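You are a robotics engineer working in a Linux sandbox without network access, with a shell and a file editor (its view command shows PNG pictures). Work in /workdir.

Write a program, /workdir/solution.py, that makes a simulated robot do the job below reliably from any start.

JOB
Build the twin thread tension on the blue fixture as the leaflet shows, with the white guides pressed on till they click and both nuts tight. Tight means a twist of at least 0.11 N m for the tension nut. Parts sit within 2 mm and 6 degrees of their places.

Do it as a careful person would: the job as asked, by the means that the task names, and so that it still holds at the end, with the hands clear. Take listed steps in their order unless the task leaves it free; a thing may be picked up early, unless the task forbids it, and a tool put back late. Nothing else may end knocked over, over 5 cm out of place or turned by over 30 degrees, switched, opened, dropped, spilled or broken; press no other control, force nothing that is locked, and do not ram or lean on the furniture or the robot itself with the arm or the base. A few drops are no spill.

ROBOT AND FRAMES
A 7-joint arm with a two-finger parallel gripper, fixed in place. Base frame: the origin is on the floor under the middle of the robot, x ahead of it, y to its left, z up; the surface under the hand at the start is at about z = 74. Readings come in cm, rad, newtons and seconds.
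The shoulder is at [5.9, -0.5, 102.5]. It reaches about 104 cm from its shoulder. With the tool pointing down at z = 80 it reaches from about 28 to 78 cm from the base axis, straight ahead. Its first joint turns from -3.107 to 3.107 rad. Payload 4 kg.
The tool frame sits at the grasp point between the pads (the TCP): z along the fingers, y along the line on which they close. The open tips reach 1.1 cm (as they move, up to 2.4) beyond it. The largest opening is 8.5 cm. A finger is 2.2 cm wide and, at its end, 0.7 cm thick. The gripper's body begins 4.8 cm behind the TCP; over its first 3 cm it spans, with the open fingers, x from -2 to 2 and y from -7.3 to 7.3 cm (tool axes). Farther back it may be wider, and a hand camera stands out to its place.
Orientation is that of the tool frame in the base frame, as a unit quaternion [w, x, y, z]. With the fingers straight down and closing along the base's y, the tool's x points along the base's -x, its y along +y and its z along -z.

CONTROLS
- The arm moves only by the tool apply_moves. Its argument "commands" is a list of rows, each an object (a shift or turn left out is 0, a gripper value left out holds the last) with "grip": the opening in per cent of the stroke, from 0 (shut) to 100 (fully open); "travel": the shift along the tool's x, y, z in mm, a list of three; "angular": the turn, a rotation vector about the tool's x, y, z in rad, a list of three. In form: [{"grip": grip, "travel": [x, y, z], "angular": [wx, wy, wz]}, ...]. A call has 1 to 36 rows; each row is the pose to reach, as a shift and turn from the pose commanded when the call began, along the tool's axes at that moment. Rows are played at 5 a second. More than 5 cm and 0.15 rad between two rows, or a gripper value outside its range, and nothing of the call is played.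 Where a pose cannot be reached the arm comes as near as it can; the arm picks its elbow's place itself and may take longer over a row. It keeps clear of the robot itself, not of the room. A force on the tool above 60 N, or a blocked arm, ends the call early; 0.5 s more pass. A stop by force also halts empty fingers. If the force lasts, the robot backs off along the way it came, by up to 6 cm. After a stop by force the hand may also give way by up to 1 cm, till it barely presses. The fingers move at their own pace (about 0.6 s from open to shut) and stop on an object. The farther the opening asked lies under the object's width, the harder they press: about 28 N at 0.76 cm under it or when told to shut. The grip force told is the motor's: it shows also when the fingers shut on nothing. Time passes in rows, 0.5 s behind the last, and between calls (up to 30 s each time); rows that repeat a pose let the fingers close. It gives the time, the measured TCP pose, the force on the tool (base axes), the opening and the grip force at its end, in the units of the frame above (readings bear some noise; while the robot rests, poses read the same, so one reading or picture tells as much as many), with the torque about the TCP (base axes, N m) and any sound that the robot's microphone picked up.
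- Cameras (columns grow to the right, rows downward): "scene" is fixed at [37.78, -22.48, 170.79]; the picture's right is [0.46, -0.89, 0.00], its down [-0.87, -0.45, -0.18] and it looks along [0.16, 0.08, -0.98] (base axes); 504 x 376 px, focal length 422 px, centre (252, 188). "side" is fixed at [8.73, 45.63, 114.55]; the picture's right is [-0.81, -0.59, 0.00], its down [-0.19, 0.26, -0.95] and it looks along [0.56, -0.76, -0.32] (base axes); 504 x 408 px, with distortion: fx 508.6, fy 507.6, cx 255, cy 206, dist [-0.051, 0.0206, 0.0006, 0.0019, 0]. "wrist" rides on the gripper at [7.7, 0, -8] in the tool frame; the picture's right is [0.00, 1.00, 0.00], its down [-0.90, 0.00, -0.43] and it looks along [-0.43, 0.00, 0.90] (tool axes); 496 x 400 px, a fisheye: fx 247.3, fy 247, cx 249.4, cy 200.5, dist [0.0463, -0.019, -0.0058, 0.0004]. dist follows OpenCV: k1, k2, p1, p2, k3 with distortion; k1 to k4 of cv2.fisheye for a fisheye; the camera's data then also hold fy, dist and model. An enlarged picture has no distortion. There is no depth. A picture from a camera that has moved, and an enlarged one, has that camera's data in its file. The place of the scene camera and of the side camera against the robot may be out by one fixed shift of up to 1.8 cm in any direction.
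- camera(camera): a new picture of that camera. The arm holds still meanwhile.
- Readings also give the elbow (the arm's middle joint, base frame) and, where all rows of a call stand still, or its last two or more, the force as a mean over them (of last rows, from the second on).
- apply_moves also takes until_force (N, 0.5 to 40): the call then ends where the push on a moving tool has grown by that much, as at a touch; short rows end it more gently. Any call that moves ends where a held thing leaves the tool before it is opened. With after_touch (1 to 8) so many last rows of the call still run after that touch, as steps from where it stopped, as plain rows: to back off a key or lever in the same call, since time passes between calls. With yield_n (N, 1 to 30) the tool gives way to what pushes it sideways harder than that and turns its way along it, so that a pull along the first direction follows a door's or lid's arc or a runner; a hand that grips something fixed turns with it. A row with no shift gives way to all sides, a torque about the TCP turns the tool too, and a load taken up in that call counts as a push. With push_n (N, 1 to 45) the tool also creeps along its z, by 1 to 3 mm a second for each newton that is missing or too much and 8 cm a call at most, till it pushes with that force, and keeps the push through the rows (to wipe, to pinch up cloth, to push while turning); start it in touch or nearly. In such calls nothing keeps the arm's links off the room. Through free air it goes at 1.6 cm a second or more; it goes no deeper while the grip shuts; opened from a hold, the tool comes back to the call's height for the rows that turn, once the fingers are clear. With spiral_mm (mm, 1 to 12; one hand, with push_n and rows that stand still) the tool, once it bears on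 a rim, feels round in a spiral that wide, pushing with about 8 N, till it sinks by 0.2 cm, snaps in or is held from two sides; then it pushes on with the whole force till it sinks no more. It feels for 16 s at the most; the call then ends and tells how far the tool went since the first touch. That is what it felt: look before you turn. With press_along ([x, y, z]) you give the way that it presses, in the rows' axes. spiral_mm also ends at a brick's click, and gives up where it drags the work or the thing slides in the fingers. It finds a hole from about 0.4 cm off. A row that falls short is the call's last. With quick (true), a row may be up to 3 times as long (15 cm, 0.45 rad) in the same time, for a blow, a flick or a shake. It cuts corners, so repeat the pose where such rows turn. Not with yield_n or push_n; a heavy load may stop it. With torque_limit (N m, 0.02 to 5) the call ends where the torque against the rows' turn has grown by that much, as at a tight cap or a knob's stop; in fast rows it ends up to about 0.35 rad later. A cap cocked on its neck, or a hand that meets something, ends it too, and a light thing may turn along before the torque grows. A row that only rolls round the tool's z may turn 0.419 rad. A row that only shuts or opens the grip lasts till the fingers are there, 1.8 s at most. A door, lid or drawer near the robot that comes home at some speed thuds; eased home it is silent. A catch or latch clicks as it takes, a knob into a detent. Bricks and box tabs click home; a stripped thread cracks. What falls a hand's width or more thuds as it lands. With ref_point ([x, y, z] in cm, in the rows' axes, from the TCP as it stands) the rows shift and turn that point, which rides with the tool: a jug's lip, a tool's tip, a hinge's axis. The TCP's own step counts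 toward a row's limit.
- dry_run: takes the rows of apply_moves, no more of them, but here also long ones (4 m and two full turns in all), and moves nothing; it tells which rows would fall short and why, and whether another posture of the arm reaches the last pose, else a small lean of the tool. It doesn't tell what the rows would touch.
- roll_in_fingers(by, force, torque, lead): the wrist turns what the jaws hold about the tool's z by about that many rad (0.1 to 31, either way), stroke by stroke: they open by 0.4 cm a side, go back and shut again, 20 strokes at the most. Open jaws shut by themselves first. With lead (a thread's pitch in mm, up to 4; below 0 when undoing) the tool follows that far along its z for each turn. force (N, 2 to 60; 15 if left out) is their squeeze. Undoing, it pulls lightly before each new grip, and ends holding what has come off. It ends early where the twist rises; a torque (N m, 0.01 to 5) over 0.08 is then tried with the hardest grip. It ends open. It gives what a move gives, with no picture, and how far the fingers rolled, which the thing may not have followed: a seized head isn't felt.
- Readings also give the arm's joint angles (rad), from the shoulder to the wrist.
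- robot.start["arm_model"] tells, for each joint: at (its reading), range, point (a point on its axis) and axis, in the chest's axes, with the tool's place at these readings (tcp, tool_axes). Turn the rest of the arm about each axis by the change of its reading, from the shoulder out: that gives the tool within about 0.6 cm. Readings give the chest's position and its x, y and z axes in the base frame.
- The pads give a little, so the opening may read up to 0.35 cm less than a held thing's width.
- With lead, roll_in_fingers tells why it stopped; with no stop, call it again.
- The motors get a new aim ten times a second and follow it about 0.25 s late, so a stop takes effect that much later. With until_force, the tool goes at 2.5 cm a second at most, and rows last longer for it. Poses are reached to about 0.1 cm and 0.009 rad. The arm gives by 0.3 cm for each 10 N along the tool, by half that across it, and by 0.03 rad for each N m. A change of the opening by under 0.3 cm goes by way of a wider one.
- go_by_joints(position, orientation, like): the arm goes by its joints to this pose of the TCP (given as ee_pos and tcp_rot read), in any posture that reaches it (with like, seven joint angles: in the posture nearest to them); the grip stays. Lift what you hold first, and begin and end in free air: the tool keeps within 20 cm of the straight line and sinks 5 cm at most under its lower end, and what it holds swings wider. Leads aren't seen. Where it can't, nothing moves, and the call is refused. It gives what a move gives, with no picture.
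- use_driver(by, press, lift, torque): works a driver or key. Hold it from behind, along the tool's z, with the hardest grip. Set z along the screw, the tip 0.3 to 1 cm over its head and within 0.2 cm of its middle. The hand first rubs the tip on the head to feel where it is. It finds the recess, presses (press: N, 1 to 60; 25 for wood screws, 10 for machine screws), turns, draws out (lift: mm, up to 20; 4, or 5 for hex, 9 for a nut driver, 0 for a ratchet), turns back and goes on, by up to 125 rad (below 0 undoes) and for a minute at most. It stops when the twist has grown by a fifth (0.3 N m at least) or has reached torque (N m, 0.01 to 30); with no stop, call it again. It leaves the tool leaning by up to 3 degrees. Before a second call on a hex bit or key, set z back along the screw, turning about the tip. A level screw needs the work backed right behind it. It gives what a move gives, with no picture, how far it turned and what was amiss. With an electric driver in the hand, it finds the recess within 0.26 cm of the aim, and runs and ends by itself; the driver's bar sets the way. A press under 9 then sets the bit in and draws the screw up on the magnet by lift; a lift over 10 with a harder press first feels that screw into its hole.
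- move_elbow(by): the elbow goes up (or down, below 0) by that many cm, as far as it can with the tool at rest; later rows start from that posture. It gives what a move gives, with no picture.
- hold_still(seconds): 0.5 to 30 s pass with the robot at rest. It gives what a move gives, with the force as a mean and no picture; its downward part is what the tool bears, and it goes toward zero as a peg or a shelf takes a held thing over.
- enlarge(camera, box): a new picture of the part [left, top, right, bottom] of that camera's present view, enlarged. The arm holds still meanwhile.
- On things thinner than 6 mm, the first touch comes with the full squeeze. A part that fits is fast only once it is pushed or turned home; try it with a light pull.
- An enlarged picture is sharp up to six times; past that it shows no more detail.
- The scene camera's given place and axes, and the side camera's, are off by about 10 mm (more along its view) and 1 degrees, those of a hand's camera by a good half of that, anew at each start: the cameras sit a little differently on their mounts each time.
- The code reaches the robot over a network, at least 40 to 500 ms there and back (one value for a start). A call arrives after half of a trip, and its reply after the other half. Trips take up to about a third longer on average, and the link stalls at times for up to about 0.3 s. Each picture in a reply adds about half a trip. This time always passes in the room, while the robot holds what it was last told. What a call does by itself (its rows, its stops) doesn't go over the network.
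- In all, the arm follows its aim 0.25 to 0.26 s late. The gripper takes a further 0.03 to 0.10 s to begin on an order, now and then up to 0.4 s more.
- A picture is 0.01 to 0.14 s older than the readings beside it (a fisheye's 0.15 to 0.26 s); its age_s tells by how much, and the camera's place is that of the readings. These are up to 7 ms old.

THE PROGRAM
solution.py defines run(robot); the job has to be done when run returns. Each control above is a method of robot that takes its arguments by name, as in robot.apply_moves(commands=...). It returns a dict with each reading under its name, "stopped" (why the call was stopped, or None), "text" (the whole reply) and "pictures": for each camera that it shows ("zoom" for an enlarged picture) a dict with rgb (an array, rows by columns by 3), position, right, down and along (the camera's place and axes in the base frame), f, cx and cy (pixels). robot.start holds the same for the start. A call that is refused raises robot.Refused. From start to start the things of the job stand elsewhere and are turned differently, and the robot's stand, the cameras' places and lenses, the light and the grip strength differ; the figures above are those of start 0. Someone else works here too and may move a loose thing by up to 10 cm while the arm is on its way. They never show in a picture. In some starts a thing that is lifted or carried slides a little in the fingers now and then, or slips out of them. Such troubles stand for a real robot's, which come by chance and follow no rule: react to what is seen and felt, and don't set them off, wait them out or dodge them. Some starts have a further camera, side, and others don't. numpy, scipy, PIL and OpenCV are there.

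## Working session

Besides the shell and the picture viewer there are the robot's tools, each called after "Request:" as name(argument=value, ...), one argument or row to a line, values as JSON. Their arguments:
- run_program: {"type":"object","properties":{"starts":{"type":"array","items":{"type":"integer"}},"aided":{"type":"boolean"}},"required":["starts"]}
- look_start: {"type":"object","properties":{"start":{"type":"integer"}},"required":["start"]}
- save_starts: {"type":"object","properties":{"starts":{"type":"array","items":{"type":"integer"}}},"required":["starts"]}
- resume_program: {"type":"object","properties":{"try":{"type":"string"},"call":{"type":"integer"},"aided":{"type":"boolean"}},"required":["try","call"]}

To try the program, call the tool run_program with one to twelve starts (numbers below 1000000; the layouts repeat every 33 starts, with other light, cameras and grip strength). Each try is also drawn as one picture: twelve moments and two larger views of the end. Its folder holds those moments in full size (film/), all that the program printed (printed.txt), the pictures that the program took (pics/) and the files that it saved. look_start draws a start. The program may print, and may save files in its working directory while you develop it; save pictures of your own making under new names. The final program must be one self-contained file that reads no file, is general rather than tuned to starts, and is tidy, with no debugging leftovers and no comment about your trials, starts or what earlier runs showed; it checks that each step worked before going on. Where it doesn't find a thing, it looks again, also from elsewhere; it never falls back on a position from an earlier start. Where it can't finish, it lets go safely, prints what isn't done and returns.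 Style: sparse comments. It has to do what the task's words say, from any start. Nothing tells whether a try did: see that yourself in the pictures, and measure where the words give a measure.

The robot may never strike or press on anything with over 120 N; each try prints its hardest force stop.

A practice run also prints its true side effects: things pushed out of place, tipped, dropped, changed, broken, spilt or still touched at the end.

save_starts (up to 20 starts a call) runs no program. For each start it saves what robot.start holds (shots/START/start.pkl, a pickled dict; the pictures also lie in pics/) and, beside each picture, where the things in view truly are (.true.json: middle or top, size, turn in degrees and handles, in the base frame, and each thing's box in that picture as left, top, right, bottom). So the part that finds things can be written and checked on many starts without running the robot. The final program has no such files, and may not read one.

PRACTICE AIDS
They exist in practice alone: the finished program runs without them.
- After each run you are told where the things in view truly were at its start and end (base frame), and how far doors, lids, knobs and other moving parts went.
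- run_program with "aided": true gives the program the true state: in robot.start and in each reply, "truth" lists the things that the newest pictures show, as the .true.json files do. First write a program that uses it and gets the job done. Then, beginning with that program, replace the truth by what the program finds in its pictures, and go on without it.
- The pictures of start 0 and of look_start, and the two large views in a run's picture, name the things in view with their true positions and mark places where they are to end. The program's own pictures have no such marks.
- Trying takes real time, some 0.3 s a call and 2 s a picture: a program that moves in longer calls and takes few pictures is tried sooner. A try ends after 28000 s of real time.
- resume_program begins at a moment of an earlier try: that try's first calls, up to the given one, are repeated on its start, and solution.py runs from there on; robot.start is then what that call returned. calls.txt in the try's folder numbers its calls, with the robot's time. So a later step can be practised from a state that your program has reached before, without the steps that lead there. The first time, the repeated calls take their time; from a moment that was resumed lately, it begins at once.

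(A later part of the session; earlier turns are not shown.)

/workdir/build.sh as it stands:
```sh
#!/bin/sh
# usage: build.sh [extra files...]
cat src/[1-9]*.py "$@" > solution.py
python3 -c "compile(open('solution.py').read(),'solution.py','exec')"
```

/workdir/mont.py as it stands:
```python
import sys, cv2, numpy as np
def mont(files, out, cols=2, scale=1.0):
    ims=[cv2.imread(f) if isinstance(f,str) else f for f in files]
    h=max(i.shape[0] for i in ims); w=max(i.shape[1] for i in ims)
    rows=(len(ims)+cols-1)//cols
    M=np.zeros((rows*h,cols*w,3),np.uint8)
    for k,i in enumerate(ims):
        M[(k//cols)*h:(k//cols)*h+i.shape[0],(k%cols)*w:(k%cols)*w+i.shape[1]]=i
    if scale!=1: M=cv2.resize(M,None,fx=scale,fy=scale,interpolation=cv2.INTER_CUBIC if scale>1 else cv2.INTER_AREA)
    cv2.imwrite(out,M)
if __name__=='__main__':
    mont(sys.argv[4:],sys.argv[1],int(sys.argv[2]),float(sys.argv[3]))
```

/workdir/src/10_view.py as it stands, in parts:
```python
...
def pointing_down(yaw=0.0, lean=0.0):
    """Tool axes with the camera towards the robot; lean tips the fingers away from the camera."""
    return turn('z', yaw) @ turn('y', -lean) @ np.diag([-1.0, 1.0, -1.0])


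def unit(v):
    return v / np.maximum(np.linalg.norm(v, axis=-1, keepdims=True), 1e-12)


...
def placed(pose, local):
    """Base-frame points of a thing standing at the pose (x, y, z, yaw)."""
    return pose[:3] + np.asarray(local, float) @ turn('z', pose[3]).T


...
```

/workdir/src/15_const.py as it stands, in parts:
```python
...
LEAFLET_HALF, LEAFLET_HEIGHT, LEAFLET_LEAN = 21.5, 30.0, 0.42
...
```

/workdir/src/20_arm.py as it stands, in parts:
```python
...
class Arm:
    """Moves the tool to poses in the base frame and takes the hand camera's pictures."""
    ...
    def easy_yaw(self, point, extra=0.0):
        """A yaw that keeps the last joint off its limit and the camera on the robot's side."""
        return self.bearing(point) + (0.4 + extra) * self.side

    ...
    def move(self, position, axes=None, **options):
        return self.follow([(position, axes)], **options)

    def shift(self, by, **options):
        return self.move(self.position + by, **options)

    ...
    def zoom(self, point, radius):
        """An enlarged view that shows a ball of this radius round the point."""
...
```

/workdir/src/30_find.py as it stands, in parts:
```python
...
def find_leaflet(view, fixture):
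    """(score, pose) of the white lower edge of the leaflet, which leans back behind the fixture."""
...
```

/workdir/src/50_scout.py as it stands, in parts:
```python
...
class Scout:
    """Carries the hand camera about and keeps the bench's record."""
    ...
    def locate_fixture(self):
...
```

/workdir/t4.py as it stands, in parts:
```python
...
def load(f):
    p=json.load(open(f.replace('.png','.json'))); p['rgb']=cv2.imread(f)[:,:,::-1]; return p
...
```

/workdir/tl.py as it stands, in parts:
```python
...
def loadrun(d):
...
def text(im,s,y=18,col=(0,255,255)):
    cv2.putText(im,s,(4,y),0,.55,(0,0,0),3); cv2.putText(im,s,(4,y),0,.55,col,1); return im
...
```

```bash
cd /workdir && sed -n 1,60p runs/012_start35/notes.txt | cut -c1-220; ls runs/012_start37/pics | tail -5; ls runs/012_start35/pics | sed -n 15,40p | tr '\n' ' '
```

```text
  30   32.8 calibrate [ 61.82 -10.36  74.     0.  ] -> [ 61.28 -10.03  74.03   0.  ] [ 0.49 -0.61 -0.49 -0.   -0.01  0.01]
  37   43.5 identify . guide [80.21  4.94 75.29] -> (0.39 <guide [80.13  4.94 74.03] >) 
  39   44.9 identify . guide [62.81 26.69 75.29] -> (0.50 <guide [62.77 26.42 74.03] >) 
  41   46.4 identify . guide [84.56 16.19 75.29] -> (0.43 <guide [84.17 16.19 74.03] >) 
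  41   46.4 scan [63.27 13.98 74.03] guide 3 -> None t f f t t t g g
  48   56.6 identify . guide [79.88  5.35 75.29] -> (0.48 <guide [79.75  4.77 74.03] >) 
  48   56.6 scan [ 63.29 -34.02  74.03] guide 3 -> None t f f t t t g g s s s s s s n n g
  48   56.6 plan_grasp <guide [79.75  4.77 74.03] > -> grasp(yaw 0.47 lean 0.24 [0.21 0.   2.84] 2.27) 
  54   64.9       place_outline (0.64 [79.79  4.98 74.03])
  54   64.9       polish (0.57 [79.86  5.01 73.91])
  54   64.9 measure <guide [79.75  4.77 74.03] > [79.33  4.56 86.03] # 2.27 -> True 
  54   64.9 plan_grasp <guide [79.86  5.01 73.91] > -> grasp(yaw 0.47 lean 0.24 [0.21 0.   2.84] 2.27) 
  57   71.4       steer 1 mm [-0.    1.68 -0.29] [-0.25  0.59  0.92]
  58   73.6       steer 0 mm [ 0.9  -0.22 -0.59] [ 0.9  -0.22 -0.59]
  60   76.5 pick <guide [79.75  4.77 74.03] > -> True <guide [0.27 0.   2.77] [-0.24  0.   -0.97]> w 1.29
  63   80.7 measure_held  -> 0.73 <guide [0.24 0.   2.77] [-0.24  0.   -0.97]>
  66   86.6       steer 2 mm [ 1.91 -1.24  1.75] [-0.09  0.26 -0.25]
  67   89.2 thread [ 59.39 -16.23  78.2 ] 0.45 -> None [ 59.44 -16.23  77.71] F [0.9 0.5 0.1]
  68   91.4     apply_moves [ 59.04 -16.26  80.02] F [0.8, 3.0, 2.8] w 1.29 heard: snap
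  73   97.0       polish (0.68 [ 59.39 -16.24  77.39])
  73   97.0 seated guide [ 59.39 -16.23  77.43] -> <guide [ 59.39 -16.24  77.39] > 
  73   97.0 plan_grasp <guide [84.17 16.19 74.03] > -> grasp(yaw 0.16 lean 0.48 [0.42 0.   2.99] 2.27) 
  79  106.1       place_outline (0.70 [84.07 16.15 74.03])
  79  106.1       polish (0.68 [84.12 16.15 73.98])
  79  106.1 measure <guide [84.17 16.19 74.03] > [83.18 16.03 86.03] # 2.27 -> True 
  79  106.1 plan_grasp <guide [84.12 16.15 73.98] > -> grasp(yaw 0.16 lean 0.48 [0.42 0.   2.99] 2.27) 
  82  113.3       steer 1 mm [-0.76 -2.42 -1.21] [ 0.14 -0.82  0.49]
  83  115.6       steer 0 mm [ 0.57  0.31 -0.19] [ 0.57  0.31 -0.19]
  86  120.1 pick <guide [84.17 16.19 74.03] > -> False None w 2.29
  86  120.1 plan_grasp <guide [84.12 16.15 73.98] > -> grasp(yaw 0.16 lean 0.48 [0.42 0.   2.99] 2.27) 
  92  126.3       place_outline (0.02 [83.18 14.92 73.98])
  92  126.3       polish (0.02 [83.95 14.95 73.02])
  92  126.3 measure <guide [84.12 16.15 73.98] > [83.12 15.99 86.03] # 2.27 -> False 
  92  126.3 pick <guide [84.12 16.15 73.98] > -> False None w 5.0
  92  126.3 plan_grasp <guide [62.77 26.42 74.03] > -> grasp(yaw 0.84 lean -0.00 [0.   0.   2.84] 2.27) 
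  98  135.0       place_outline (0.55 [62.69 26.43 74.03])
  98  135.0       polish (0.56 [62.71 26.48 74.04])
  98  135.0 measure <guide [62.77 26.42 74.03] > [62.77 26.42 86.03] # 2.27 -> True 
  98  135.0 plan_grasp <guide [62.71 26.48 74.04] > -> grasp(yaw 0.84 lean -0.00 [0.   0.   2.84] 2.27) 
 102  143.1       steer 2 mm [ 0.77 -1.55 -1.  ] [0.49 0.6  0.3 ]
 104  146.3       steer 1 mm [-0.77 -1.28 -1.8 ] [-0.1  -0.01  0.2 ]
 106  149.2 pick <guide [62.77 26.42 74.03] > -> True <guide [-0.01 -0.    2.86] > w 1.26
 109  153.8 measure_held  -> 0.88 <guide [0.1  0.01 2.86] >
 121  169.0       steer 11 mm [1.92 1.53 1.38] [0.28 0.13 0.08]
 122  171.1     apply_moves [ 59.49 -10.04  81.11] F [-0.5, 0.0, 2.0] w 1.26 stopped in row 7: the force on the tool changed by as much as was asked; the commanded pose now lies on the row's line, as far along as the too
 125  173.2 measure_held  -> 0.91 <guide [0.1  0.   2.86] >
 132  181.3       steer 6 mm [ 0.13 -0.37  1.38] [ 0.33  0.43 -0.62]
 133  183.4     apply_moves [59.53 -9.95 81.11] F [0.0, 0.2, 1.1] w 1.26 stopped in row 7: the force on the tool changed by as much as was asked; the commanded pose now lies on the row's line, as far along as the tool go
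 136  185.5 measure_held  -> 0.90 <guide [0.1  0.   2.86] >
 141  191.4       steer 4 mm [-0.38  0.02  3.38] [-0.22  0.23  0.48]
 142  194.0 thread [ 59.38 -10.03  78.2 ] 0.45 -> None [ 59.26 -10.05  77.68] F [0.3 1.1 0.1]
 143  196.5     apply_moves [ 59.39 -10.01  80.33] F [0.7, -0.6, 0.9] w 1.26 heard: snap stopped in row 8: the force on the tool changed by as much as was asked; the commanded pose now lies on the row's line, as far alon
 148  201.4       polish (0.64 [ 59.38 -10.02  77.39])
 148  201.4 seated guide [ 59.38 -10.03  77.43] -> <guide [ 59.38 -10.02  77.39] > 
 153  207.7 identify . guide [54.56 22.35 75.29] -> (0.13 <guide [55.16 20.31 75.43] >) 
 153  207.7 scan [59.38 -3.83 78.2 ] guide 1 -> None t f f t t t s s s s s s n n
 158  213.2 identify . guide [54.55 22.12 75.29] -> (0.20 <guide [55.12 20.05 75.43] >) 
 160  214.7 identify . guide [59.35 22.27 75.29] -> (0.21 <guide [58.93 19.62 75.43] >) 
 162  216.2 identify . guide [52.9   6.22 75.29] -> (0.14 <guide [53.58  5.75 75.43] >) 
 162  216.2 scan [ 63.28 -10.02  74.03] guide 1 -> None t f f t t t s s s s s s n n
375_zoom.png
383_zoom.json
383_zoom.png
393_zoom.json
393_zoom.png
017_zoom.json 017_zoom.png 021_zoom.json 021_zoom.png 024_zoom.json 024_zoom.png 028_zoom.json 028_zoom.png 031_zoom.json 031_zoom.png 035_zoom.json 035_zoom.png 039_wrist.json 039_wrist.png 041_zoom.json 041_zoom.png 044_zoom.json 044_zoom.png 046_zoom.json 046_zoom.png 048_zoom.json 048_zoom.png 052_wrist.json 052_wrist.png 054_zoom.json 054_zoom.png 
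```

```bash
cd /workdir && python3 mont.py tmp/m.png 4 0.7 $(ls runs/012_start37/pics/*.png | tail -4) && ls runs/012_start37 runs/012_start37/film && cat runs/012_start37/printed.txt | head -20; head -c 1500 runs/012_start37/calls.txt
```

```text
runs/012_start37:
calls.txt
film
film.png
log.pkl
notes.txt
pics
printed.txt
solution.py

runs/012_start37/film:
00_0s.png
01_25s.png
02_48s.png
03_89s.png
04_113s.png
05_142s.png
06_182s.png
07_230s.png
08_289s.png
09_381s.png
10_471s.png
11_562s.png
Not done: the spring does not sit in its place.
1 3.2 s go_by_joints
2 4.4 s hold_still
3 4.7 s camera
4 8.5 s apply_moves
5 9.8 s hold_still
6 10.0 s enlarge
7 12.2 s apply_moves
8 13.5 s hold_still
9 13.7 s enlarge
10 16.2 s apply_moves
11 17.4 s hold_still
12 17.7 s enlarge
13 19.4 s apply_moves
14 20.7 s hold_still
15 21.0 s enlarge
16 23.3 s apply_moves
17 24.5 s hold_still
18 24.8 s enlarge
19 26.2 s apply_moves
20 27.5 s hold_still
21 27.7 s enlarge
22 29.2 s apply_moves
23 30.4 s hold_still
24 30.6 s enlarge
25 32.1 s apply_moves
26 33.3 s hold_still
27 33.5 s enlarge
28 35.0 s apply_moves
29 36.2 s hold_still
30 36.4 s enlarge
31 41.1 s apply_moves
32 42.4 s hold_still
33 42.6 s camera
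34 44.9 s hold_still
35 45.1 s enlarge
36 47.9 s hold_still
37 48.2 s enlarge
38 49.7 s hold_still
39 49.9 s enlarge
40 51.3 s hold_still
41 51.6 s enlarge
42 55.6 s apply_moves
43 56.8 s hold_still
44 57.0 s camera
45 59.2 s hold_still
46 59.4 s enlarge
47 66.3 s apply_moves
48 67.5 s hold_still
49 67.7 s enlarge
50 69.7 s apply_moves
51 71.0 s hold_still
52 71.2 s enlarge
53 74.1 s apply_moves
54 77.7 s apply_moves
55 78.8 s apply_moves
56 81.1 s apply_moves
57 82.4 s apply_moves
58 84.3 s apply_moves
59 88.6 s apply_moves
60 89.8 s hold_still
61 90.0 s enlarge
62 94.0 s apply_moves
63 95.1 s apply_moves
64 97.8 s apply_moves
65 100.6 s apply_moves
66 101.7 s apply_moves
67 103.3 s apply_moves
68 104.6 s apply_moves
69 105.8 s hold_still
70 106.1 s enlarge
71 108.8 s apply_moves
72 110.0 s hold_still
73 110.3 s camera
74 112.8 s h
```

View /workdir/tmp/m.png

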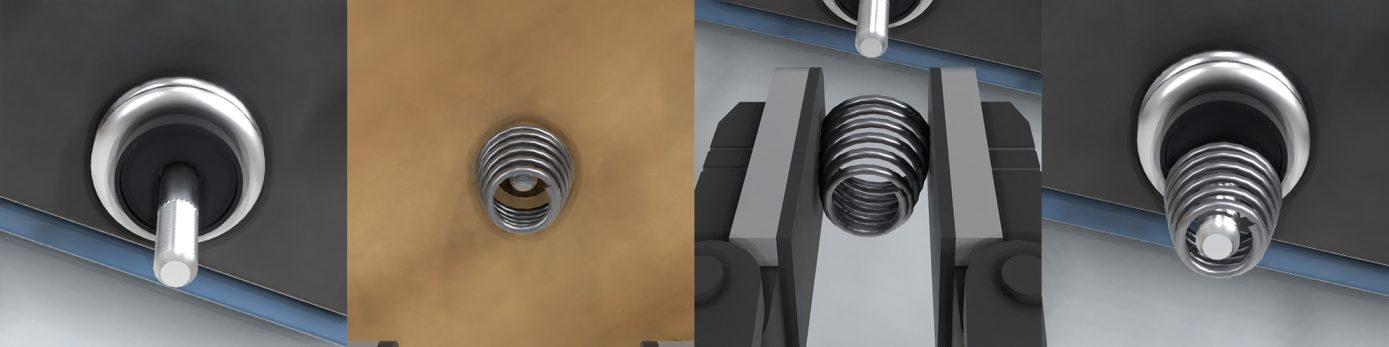

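```bash
cd /workdir && cat > t18.py <<'E'
from tl import *
import sys
L=loadrun(sys.argv[1]); a,b=int(sys.argv[2]),int(sys.argv[3])
n=0; fs=[]
for name,k,r in L[1:]:
    if name=='mark': continue
    n+=1
    if a<=n<=b:
        if 'ee_pos' in r: print(n,name,r['time_s'],r['ee_pos'],r['ft_force'],r['grip_width'],r['finger_force'],(r['stopped'] or '')[:90],[l for l in r['text'].split('\n') if l.startswith('heard')])
        for p in r.get('pictures',{}).values(): fs.append(p['file']); print(n,p['file'])
if fs: os.system(f'python3 mont.py tmp/m.png {min(4,len(fs))} {sys.argv[4] if len(sys.argv)>4 else 0.7} '+' '.join(fs))
E
python3 t18.py runs/012_start35 74 93; sed -n 60,80p runs/012_start35/notes.txt | cut -c1-200
```

```text
74 apply_moves 102.1 [79.95, 22.87, 85.7] [0.1, 0.8, -0.1] 4.96 0.0  []
75 hold_still 103.3 [80.03, 22.76, 85.67] [1.3, 0.1, -0.1] 4.96 0.0  []
76 runs/012_start35/pics/092_zoom.png
77 apply_moves 105.0 [83.18, 16.0, 86.27] [-0.2, 0.4, 0.4] 4.96 0.1  []
78 hold_still 106.1 [83.17, 15.95, 86.27] [-0.2, -0.6, 0.6] 4.96 0.0  []
79 runs/012_start35/pics/095_zoom.png
80 apply_moves 108.9 [83.09, 16.09, 85.99] [0.4, -0.3, 1.5] 2.26 0.1  []
81 apply_moves 112.3 [83.05, 15.77, 78.9] [-0.2, 0.4, -0.3] 2.26 0.0  []
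82 apply_moves 113.3 [83.14, 15.93, 79.07] [0.1, 0.0, 0.1] 2.26 0.1  []
83 apply_moves 115.6 [83.18, 16.02, 76.8] [0.8, 0.0, 0.2] 2.26 0.1  []
84 apply_moves 117.0 [83.18, 16.07, 76.84] [0.0, -0.5, 0.2] 0.0 19.3  []
85 apply_moves 118.0 [83.18, 16.06, 76.84] [0.2, -0.4, 0.7] 2.29 0.0  []
86 apply_moves 120.1 [83.36, 15.89, 86.1] [-0.1, 0.5, -0.8] 2.29 0.0  []
87 apply_moves 122.1 [80.08, 22.65, 86.06] [-0.5, -0.8, -0.4] 5.0 0.0  []
88 hold_still 123.3 [80.08, 22.81, 86.03] [-0.2, 0.6, 1.1] 5.0 0.2  []
89 runs/012_start35/pics/108_zoom.png
90 apply_moves 125.2 [82.97, 15.9, 85.79] [-0.9, 0.5, 0.6] 5.0 0.1  []
91 hold_still 126.3 [82.97, 15.94, 85.78] [1.0, -0.5, -0.6] 5.0 0.1  []
92 runs/012_start35/pics/111_zoom.png
93 apply_moves 130.3 [56.33, 29.77, 86.06] [0.3, 0.0, 0.1] 5.0 0.0  []
 162  216.2 scan [ 63.28 -10.02  74.03] guide 1 -> None t f f t t t s s s s s s n n
 167  222.3 identify . guide [23.6  16.16 75.29] -> (0.11 <guide [22.43 17.3  74.03] >) 
 169  223.8 identify . guide [23.6  14.36 75.29] -> (0.11 <guide [22.62 14.08 74.03] >) 
 171  225.3 identify . guide [23.75 34.46 75.29] -> (0.28 <guide [22.48 33.82 74.03] >) 
 171  225.3 scan [47.28  3.97 74.03] guide 1 -> None t f f t t t s s s s s s n n
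 176  231.3 identify . guide [79.99 21.38 75.29] -> (0.42 <guide [79.81 21.22 74.03] >) 
 176  231.3 scan [63.27 13.98 74.03] guide 1 -> None t f f t t t s s s s s s n n g
 176  231.3 plan_grasp <guide [79.81 21.22 74.03] > -> grasp(yaw 0.68 lean 0.36 [0.32 0.   2.92] 2.27) 
 182  238.7       place_outline (0.69 [79.64 21.2  74.03])
 182  238.7       polish (0.61 [79.65 21.21 74.02])
 182  238.7 measure <guide [79.81 21.22 74.03] > [79.25 20.76 86.03] # 2.27 -> True 
 182  238.7 plan_grasp <guide [79.65 21.21 74.02] > -> grasp(yaw 0.68 lean 0.36 [0.32 0.   2.92] 2.27) 
 185  244.8       steer 1 mm [ 1.69  1.91 -0.83] [-0.01 -0.19  0.37]
 187  248.1       steer 1 mm [ 0.86 -1.56 -0.45] [ 0.34  0.89 -0.14]
 189  251.1 pick <guide [79.81 21.22 74.03] > -> True <guide [ 0.39 -0.    2.87] [-0.35 -0.   -0.94]> w 1.31
 192  255.6 measure_held  -> 0.76 <guide [0.43 0.01 2.87] [-0.35 -0.   -0.94]>
 196  262.6       steer 3 mm [0.63 1.53 0.99] [-0.37  0.43  0.09]
 197  265.2 thread [59.38 -3.83 78.2 ] 0.45 -> None [59.29 -3.86 77.62] F [ 1.5  1.4 -0.3]
 198  267.3     apply_moves [58.74 -4.04 80.24] F [-4.3, 1.8, 5.7] w 1.31 heard: snap
 203  272.7       polish (0.65 [59.38 -3.82 77.38])
 203  272.7 seated guide [59.38 -3.83 77.43] -> <guide [59.38 -3.82 77.38] > 
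```

View /workdir/tmp/m.png

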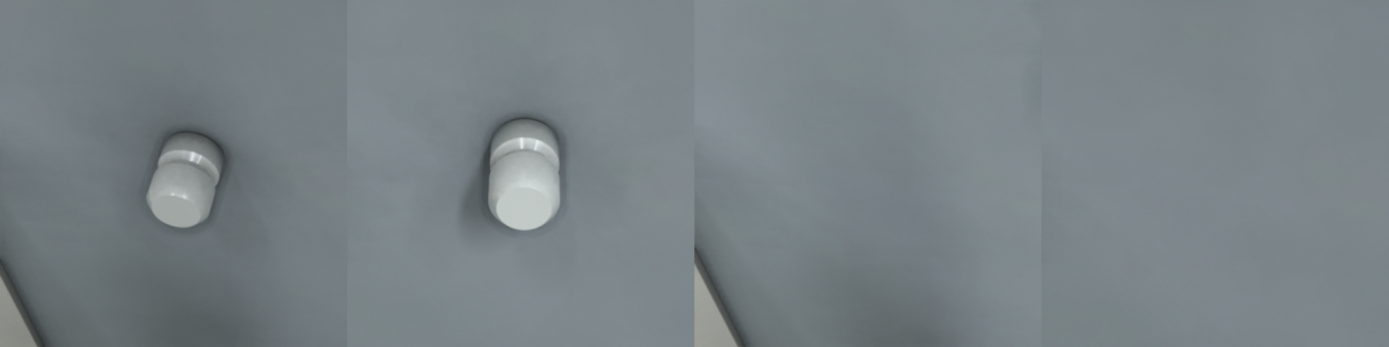

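```bash
cd /workdir && cat > t19.py <<'E'
from tl import *
import sys
def R(r): return Rotation.from_quat(np.roll(r['tcp_rot'],-1)).as_matrix()
rows=[]
for d in sorted(sum([glob.glob(a) for a in sys.argv[1:]],[])):
    L=pickle.load(open(d+'/log.pkl','rb'))
    held=None; prev=None; n=0
    for name,k,r in L[1:]:
        if name=='mark':
            if k[0]=='thread': post=k[1]; att=0
            if k[0]=='held': held=k[1:]; att+=1; waiting=True
            continue
        n+=1
        if name=='apply_moves' and held is not None and waiting and k.get('until_force')==3 and len(k['commands'])>=7 and abs(np.linalg.norm(k['commands'][0]['travel'])-0.75)<0.12:
            waiting=False
            f0=np.array(prev['ee_pos'])+R(prev)@held[1]; f1=np.array(r['ee_pos'])+R(r)@held[1]
            ok=f1[2]<post[2]-0.25
            ax=R(r); X=unit(ax[:,0]*[1,1,0]); Y=unit(ax[:,1]*[1,1,0])
            e0=f0-post; e1=f1-post
            rows.append((d,n,held[0],att,ok,e0@X,e0@Y,e1@X,e1@Y,e1[2],bool(r['stopped']),held[1][0]))
        if 'ee_pos' in r: prev=r
pickle.dump(rows,open('tmp/att.pkl','wb'))
import collections
for part in ['guide','felt washer','tension disc','spring cup','spring','stop washer','nut']:
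    a=[r for r in rows if r[2]==part]
    first=[r for r in a if r[3]==1]
    ok=np.array([r[5:10] for r in a if r[4]])*10; bad=np.array([r[5:10] for r in a if not r[4]]).reshape(-1,5)*10
    print(part,len(a),'first ok',sum(r[4] for r in first),'/',len(first),'\n   ok mean',ok.mean(0),'sd',ok.std(0),'\n   bad mean',bad.mean(0),'sd',bad.std(0))
im=np.full((400,7*400,3),255,np.uint8)
for i,part in enumerate(['guide','felt washer','tension disc','spring cup','spring','stop washer','nut']):
    c=np.array([i*400+200,200])
    for rr in (1,2): cv2.circle(im,tuple(c.tolist()),rr*80,(200,200,200),1)
    text(im[:,i*400:(i+1)*400],part,col=(0,0,0))
    for r in rows:
        if r[2]==part: cv2.circle(im,tuple((c+np.array([r[8],r[7]])*800).astype(int).tolist()),4,(0,160,0) if r[4] else (0,0,255),-1)
cv2.imwrite('tmp/m.png',np.vstack([im[:,:1600],np.pad(im[:,1600:],((0,0),(0,400),(0,0)))]))
E
python3 t19.py 'runs/011_*' 'runs/012_*'
```

```text
guide 78 first ok 40 / 54 
   ok mean [ 0.004 -0.027  0.021 -0.062 -4.454] sd [0.399 0.324 0.446 0.301 0.771] 
   bad mean [ 0.039  0.048  0.065 -0.053  0.005] sd [0.48  0.326 0.724 0.974 0.727]
felt washer 49 first ok 26 / 36 
   ok mean [ 0.055 -0.029  0.049  0.031 -6.047] sd [0.351 0.293 0.474 0.426 0.768] 
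   bad mean [ 0.173  0.043 -0.19  -0.095 -0.39 ] sd [0.182 0.326 0.517 0.664 0.656]
tension disc 89 first ok 61 / 72 
   ok mean [ 0.093 -0.044  0.101  0.007 -5.929] sd [0.367 0.305 0.476 0.395 0.742] 
   bad mean [-0.029 -0.048 -0.345 -0.148  0.381] sd [0.283 0.262 0.652 0.547 0.588]
spring cup 50 first ok 24 / 36 
   ok mean [ 0.048  0.033  0.199  0.024 -5.828] sd [0.368 0.278 0.455 0.423 0.627] 
   bad mean [-0.016 -0.064 -0.404  0.138  0.107] sd [0.271 0.269 0.659 0.614 0.458]
spring 76 first ok 15 / 35 
   ok mean [ 0.258 -0.073  0.708 -0.058 -5.842] sd [0.495 0.312 0.518 0.429 0.661] 
   bad mean [ 0.039  0.004 -0.014 -0.05  -0.016] sd [0.354 0.27  0.494 0.457 0.626]
stop washer 49 first ok 23 / 34 
   ok mean [ 0.082  0.004  0.379  0.026 -5.788] sd [0.376 0.34  0.487 0.436 0.835] 
   bad mean [-0.271 -0.063 -0.208 -0.189 -0.047] sd [0.183 0.255 0.372 0.377 0.391]
nut 44 first ok 28 / 34 
   ok mean [ 0.063  0.074  0.278 -0.058 -4.634] sd [0.343 0.307 0.307 0.287 0.356] 
   bad mean [ 0.076  0.036 -0.149 -0.14  -0.437] sd [0.304 0.334 0.532 0.332 0.868]
```

View /workdir/tmp/m.png

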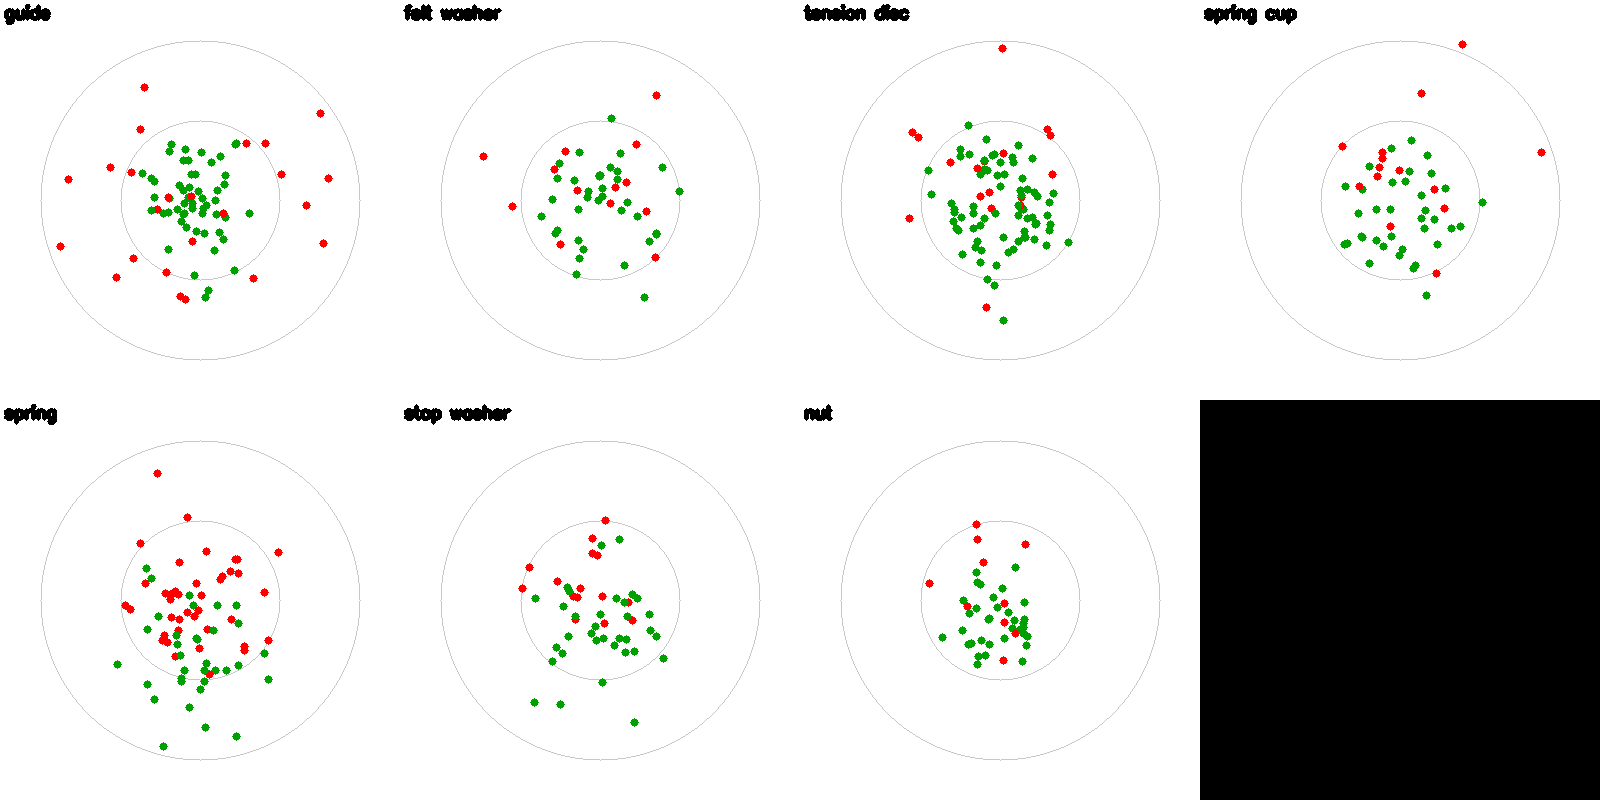

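```bash
cd /workdir && f=$(ls shots/0/pics/*wrist.true.json); head -c 900 $f; echo; ls shots; python3 t18.py runs/012_start8 255 270 0.9
```

```text
{"time_s": 0.0, "things": [{"name": "felt washer", "centre": [59.5, 6.7, 76.6], "size": [2.1, 2.0, 0.4], "yaw": -104.0, "tilt": 0, "foot_top_z": [76.4, 76.7], "box": [378, 229, 387, 238]}, {"name": "felt washer", "centre": [60.8, 12.1, 76.6], "size": [2.1, 2.0, 0.4], "yaw": -104.0, "tilt": 0, "foot_top_z": [76.4, 76.7], "box": [396, 233, 406, 242]}, {"name": "tension disc", "centre": [63.6, -0.1, 76.6], "size": [2.8, 2.7, 0.3], "yaw": -104.0, "tilt": 0, "foot_top_z": [76.4, 76.7], "box": [344, 245, 357, 256]}, {"name": "tension disc", "centre": [64.9, 5.4, 76.6], "size": [2.8, 2.7, 0.3], "yaw": -104.0, "tilt": 0, "foot_top_z": [76.4, 76.7], "box": [365, 249, 377, 259]}, {"name": "tension disc", "centre": [66.2, 10.8, 76.6], "size": [2.8, 2.7, 0.3], "yaw": -104.0, "tilt": 0, "foot_top_z": [76.4, 76.7], "box": [384, 252, 395, 262]}, {"name": "tension disc", "centre": [58.2, 1.2, 76.6], "si
0
1
10
11
2
3
4
5
6
7
8
9
255 runs/012_start8/pics/295_zoom.png
256 apply_moves 425.5 [55.99, -24.04, 80.09] [-0.4, 0.5, 0.0] 2.87 0.0  []
257 apply_moves 427.6 [56.0, -24.04, 78.38] [0.5, -0.8, -0.4] 2.87 0.2  []
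258 apply_moves 428.9 [56.01, -24.05, 78.37] [0.2, 0.5, -0.8] 1.91 19.6  []
259 apply_moves 430.8 [56.04, -24.03, 79.83] [0.5, -0.4, -0.1] 1.91 19.0  []
260 apply_moves 433.1 [57.07, -3.22, 85.97] [0.4, 0.0, 0.5] 1.91 19.8  []
261 hold_still 434.4 [57.1, -3.17, 85.99] [-0.4, 0.3, 0.5] 1.91 20.1  []
262 runs/012_start8/pics/303_zoom.png
263 apply_moves 437.4 [57.3, -3.07, 83.71] [-1.0, 0.5, 0.3] 1.91 19.6  []
264 apply_moves 438.6 [57.32, -3.1, 83.53] [-0.7, -0.1, -0.3] 1.91 19.7  []
265 apply_moves 441.0 [57.31, -3.18, 83.2] [-0.4, 0.1, 0.6] 1.91 19.9 stopped in row 8: the force on the tool changed by as much as was asked; the commanded pos []
266 apply_moves 442.2 [57.29, -3.2, 84.13] [0.0, -0.6, -0.4] 1.91 20.2  []
267 hold_still 443.5 [57.27, -3.19, 84.09] [0.5, 0.3, -0.4] 1.91 19.8  []
268 runs/012_start8/pics/309_zoom.png
269 apply_moves 445.3 [57.28, -3.14, 83.65] [-0.6, -0.4, -0.2] 1.91 20.1  []
270 apply_moves 446.5 [57.29, -3.17, 83.54] [-0.4, -0.2, 0.7] 1.91 19.7  []
```

View /workdir/tmp/m.png

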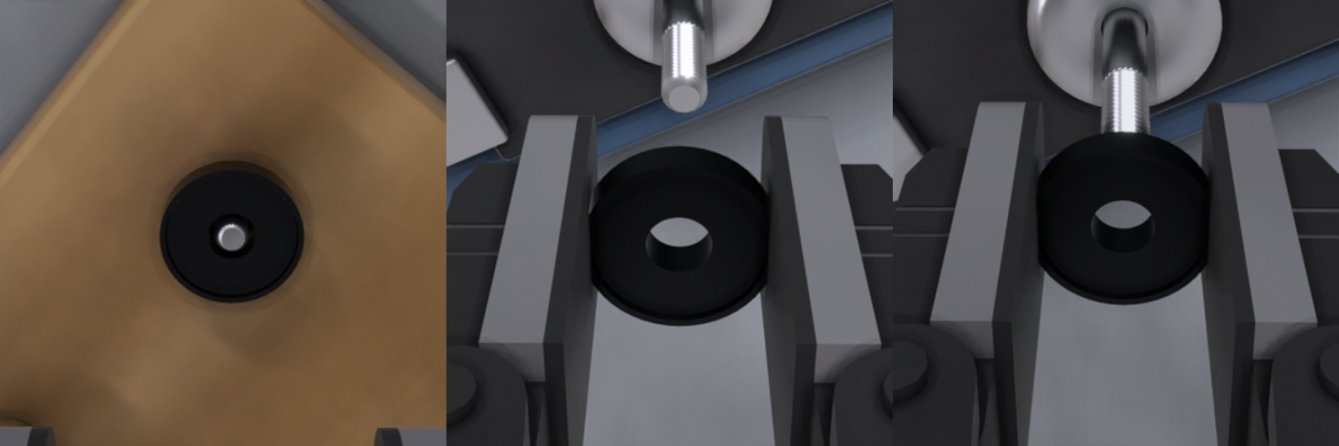

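```bash
cd /workdir && ls runs | head -30; ls runs/002*/pics | head -40; ls tmp | head -80
```

```text
002_start0
003_start0
004_start0
005_start0
006_start0
007_start0
008_start0
009_start11
009_start2
009_start5
009_start9
010_start0
010_start1
010_start10
010_start11
010_start2
010_start3
010_start4
010_start5
010_start6
010_start7
010_start8
010_start9
011_start0
011_start1
011_start2
011_start3
011_start4
011_start5
012_start10
000_scene.json
000_scene.png
000_side.json
000_side.png
000_wrist.json
000_wrist.png
001_zoom.json
001_zoom.png
002_zoom.json
002_zoom.png
003_zoom.json
003_zoom.png
004_zoom.json
004_zoom.png
005_zoom.json
005_zoom.png
006_zoom.json
006_zoom.png
007_zoom.json
007_zoom.png
008_zoom.json
008_zoom.png
009_zoom.json
009_zoom.png
010_zoom.json
010_zoom.png
011_zoom.json
011_zoom.png
012_zoom.json
012_zoom.png
013_zoom.json
013_zoom.png
014_zoom.json
014_zoom.png
015_zoom.json
015_zoom.png
016_zoom.json
016_zoom.png
a.png
att.pkl
b.png
ba0.pkl
c.png
cal009.pkl
cal010.pkl
close0.pkl
d.png
lay010.pkl
m.png
```

```bash
cd /workdir && ls runs/003*/pics/*.png | wc -l; python3 mont.py tmp/m.png 6 0.4 $(ls runs/002_start0/pics/*zoom.png | head -16) $(ls runs/003_start0/pics/*.png | sed -n 4,23p)
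```

```text
18
```

View /workdir/tmp/m.png

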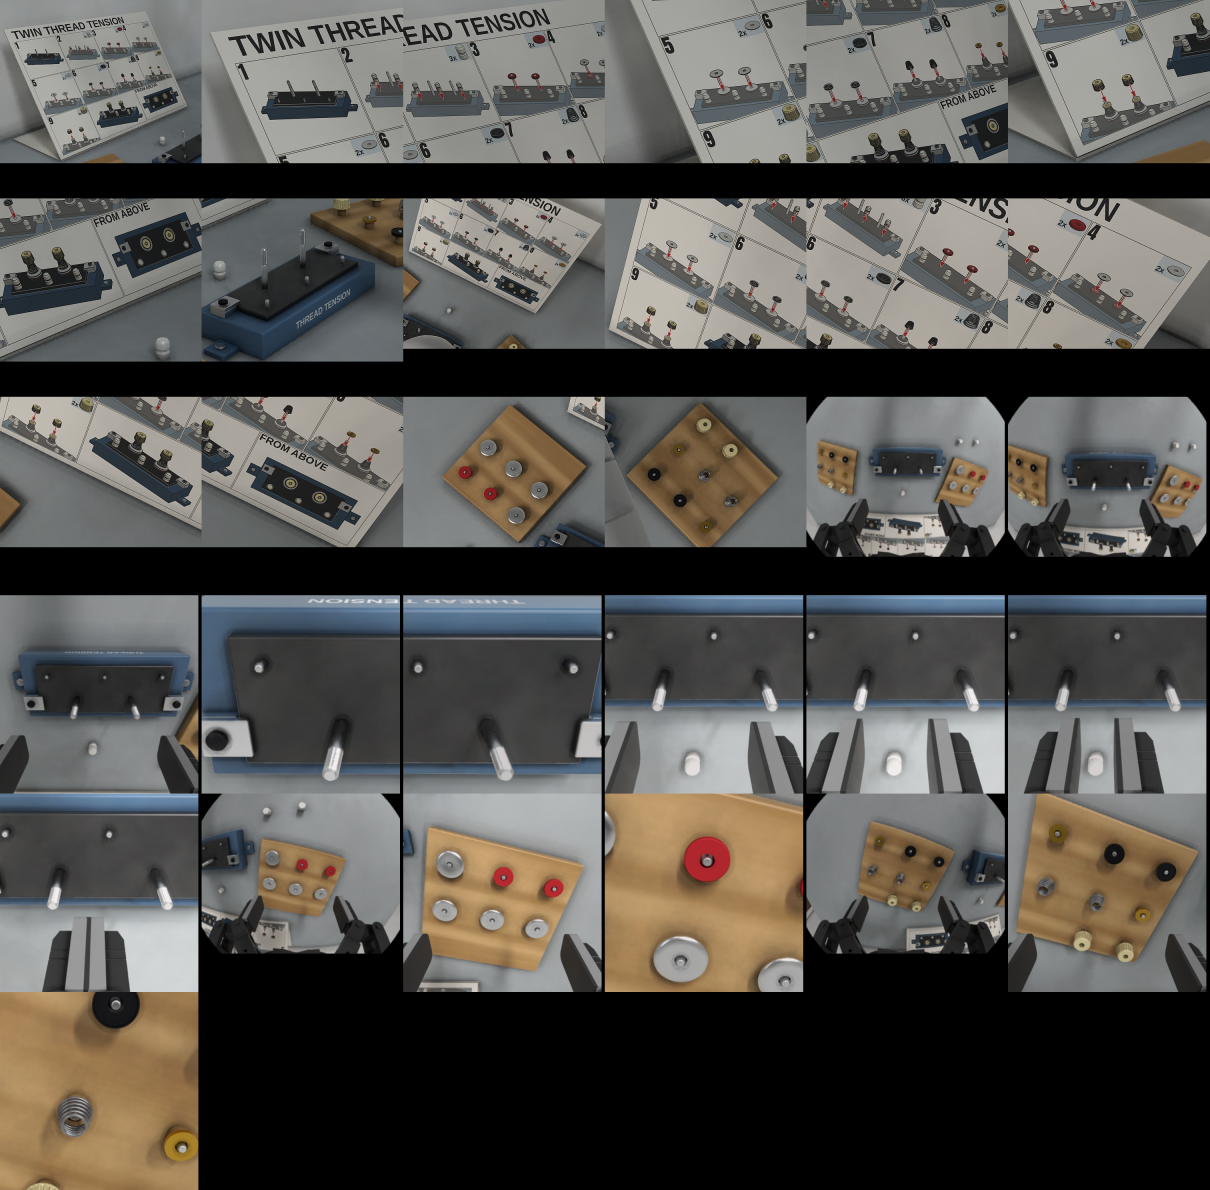

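```bash
cd /workdir && python3 - <<'E'
import cv2,numpy as np
a=cv2.imread('runs/002_start0/pics/012_zoom.png'); b=cv2.imread('runs/002_start0/pics/010_zoom.png'); c=cv2.imread('runs/002_start0/pics/004_zoom.png'); d=cv2.imread('runs/002_start0/pics/007_zoom.png')
print(a.shape,b.shape,c.shape)
z=lambda im:cv2.resize(im,(750,560),interpolation=cv2.INTER_CUBIC)
cv2.imwrite('tmp/m.png',np.vstack([np.hstack([z(a[100:350,160:495]),z(b[0:250,40:375])]),np.hstack([z(c[30:280,140:475]),z(d[100:350,0:335])])]))
E
```

```text
(376, 504, 3) (376, 504, 3) (408, 504, 3)
```

View /workdir/tmp/m.png

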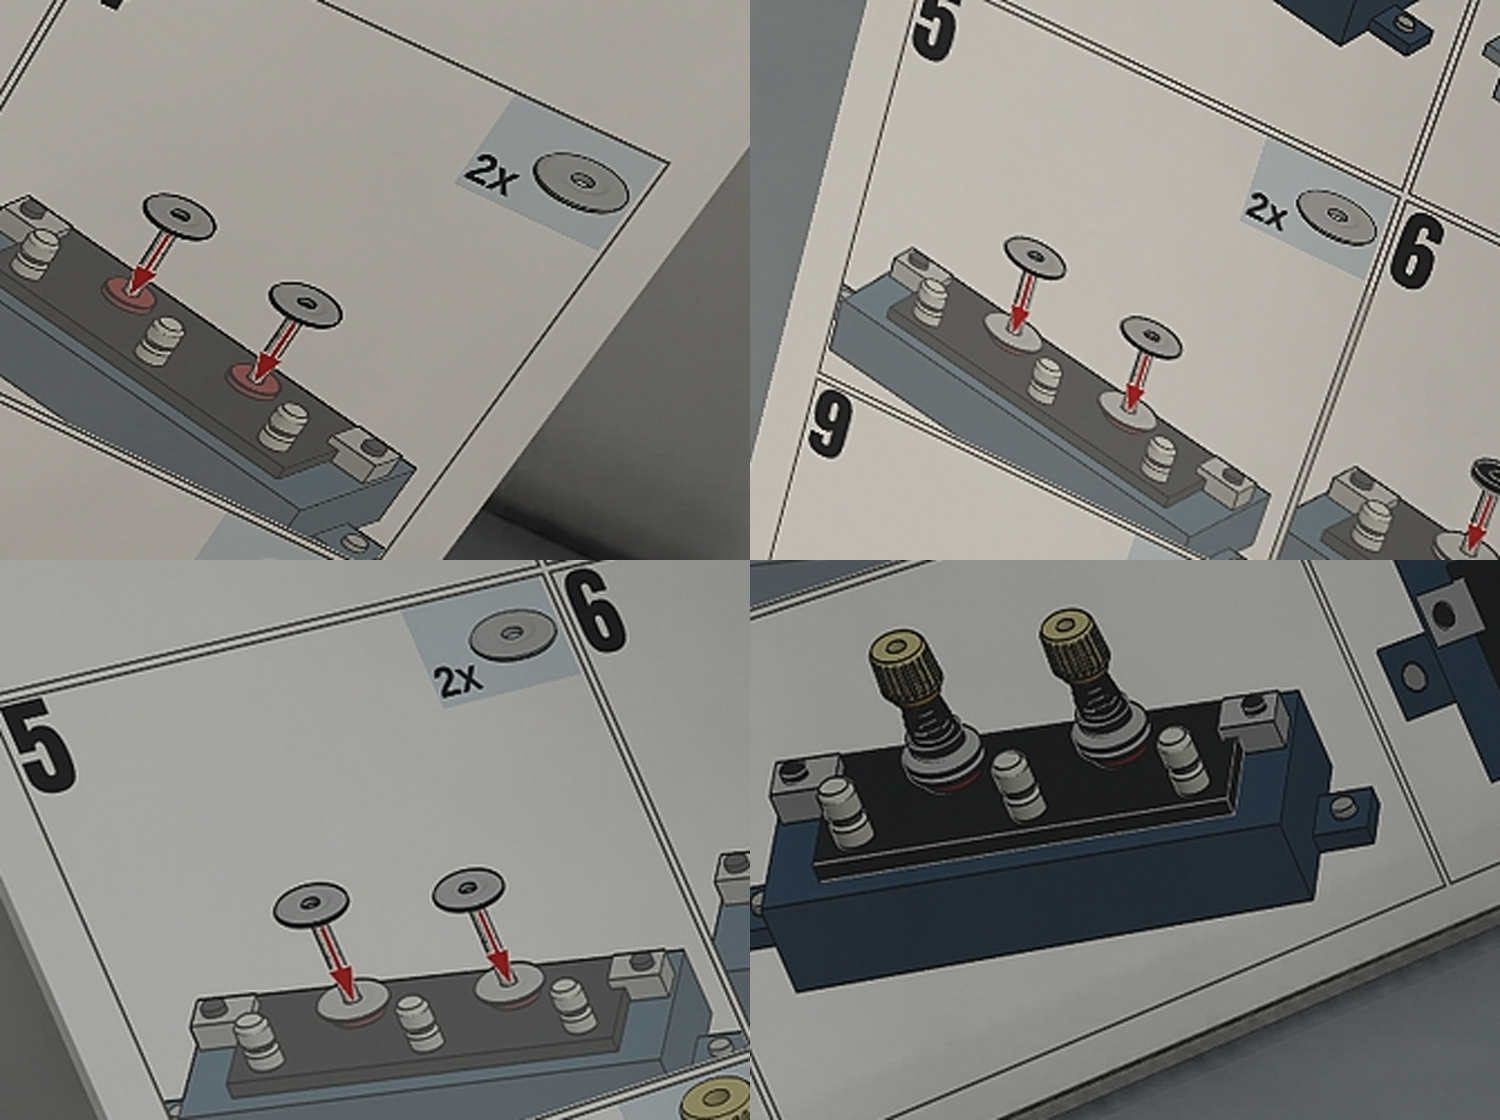

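```bash
cd /workdir && cat > t20.py <<'E'
from tl import *
L=loadrun(sys.argv[1]); cur=None; out={}
ims=[]; state=None; k=0
for name,a,r in L[1:]:
    if name=='mark':
        if a[0]=='measure': state='peg' if a[1][0]==sys.argv[2] else None; cur=a[1][0]; first=True
        if a[0]=='measure_held': state='hand' if cur==sys.argv[2] and first else None; first=False
        if a[0]=='seated': state='seat' if cur==sys.argv[2] else None
    elif r.get('pictures') and state:
        out.setdefault(state,[]).append(list(r['pictures'].values())[0]['file']); state=None
def crop(f,s):
    im=cv2.imread(f); h,w=im.shape[:2]; c=int(h*s/2)
    return cv2.resize(im[h//2-c:h//2+c,w//2-c:w//2+c],(380,380),interpolation=cv2.INTER_CUBIC)
cv2.imwrite('tmp/m.png',np.vstack([np.hstack([crop(f,s) for f in out[k]]) for k,s in (('peg',.6),('hand',.7),('seat',.7))]))
E
python3 t20.py runs/011_start0 'tension disc'
```

```text
(no output)
```

View /workdir/tmp/m.png

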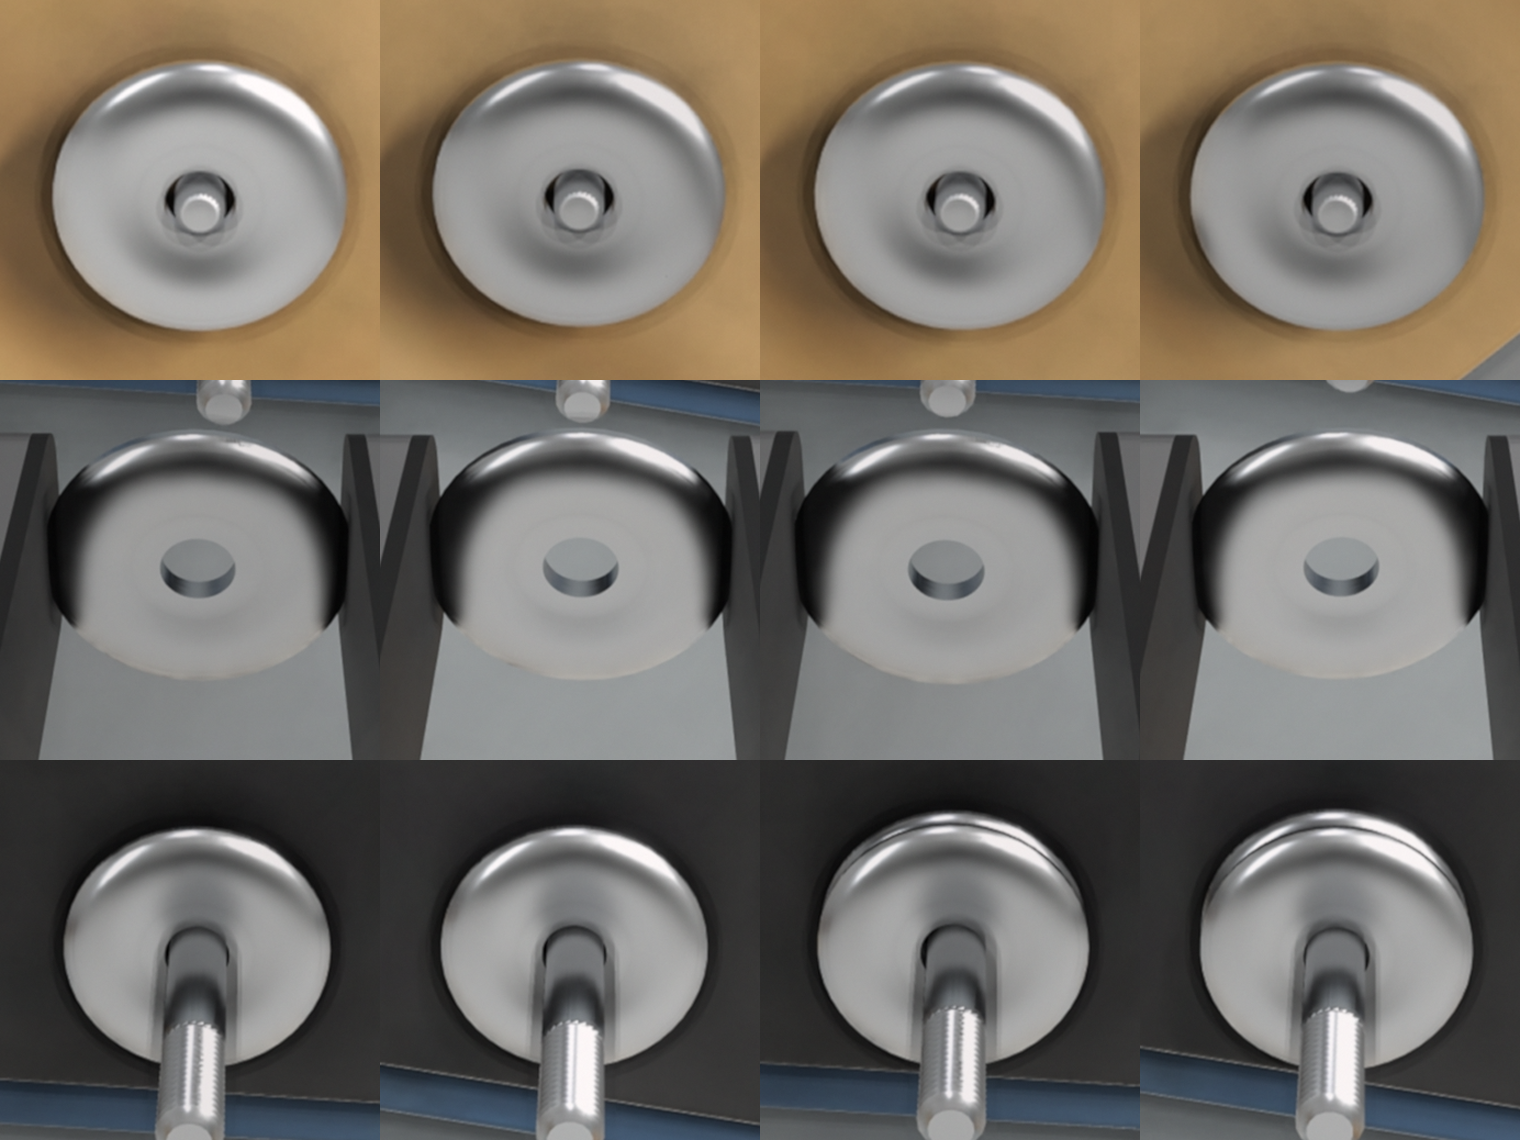

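```bash
cd /workdir && cat > e_leaf.py <<'E'


def run(robot):
    arm = Arm(robot)
    scout = Scout(arm)
    view, fixture = scout.locate_fixture()
    score, leaflet = find_leaflet(view, fixture)
    for y, h in ((-16, 23.5), (16, 15.0)):
        point = placed(leaflet, [h * np.sin(LEAFLET_LEAN), y, h * np.cos(LEAFLET_LEAN)])
        axes = pointing_down(arm.easy_yaw(point, -0.2), 0.7)
        arm.move(point - axes @ [-1.0, 0, 13], axes)
        arm.zoom(point, 7)
        arm.zoom(point + [0.5, -3.2, 2], 2)
        arm.zoom(point + [0, 0, 0], 3)
        arm.shift([-10, 0, 0])
E
./build.sh e_leaf.py
```

```text
(no output)
```

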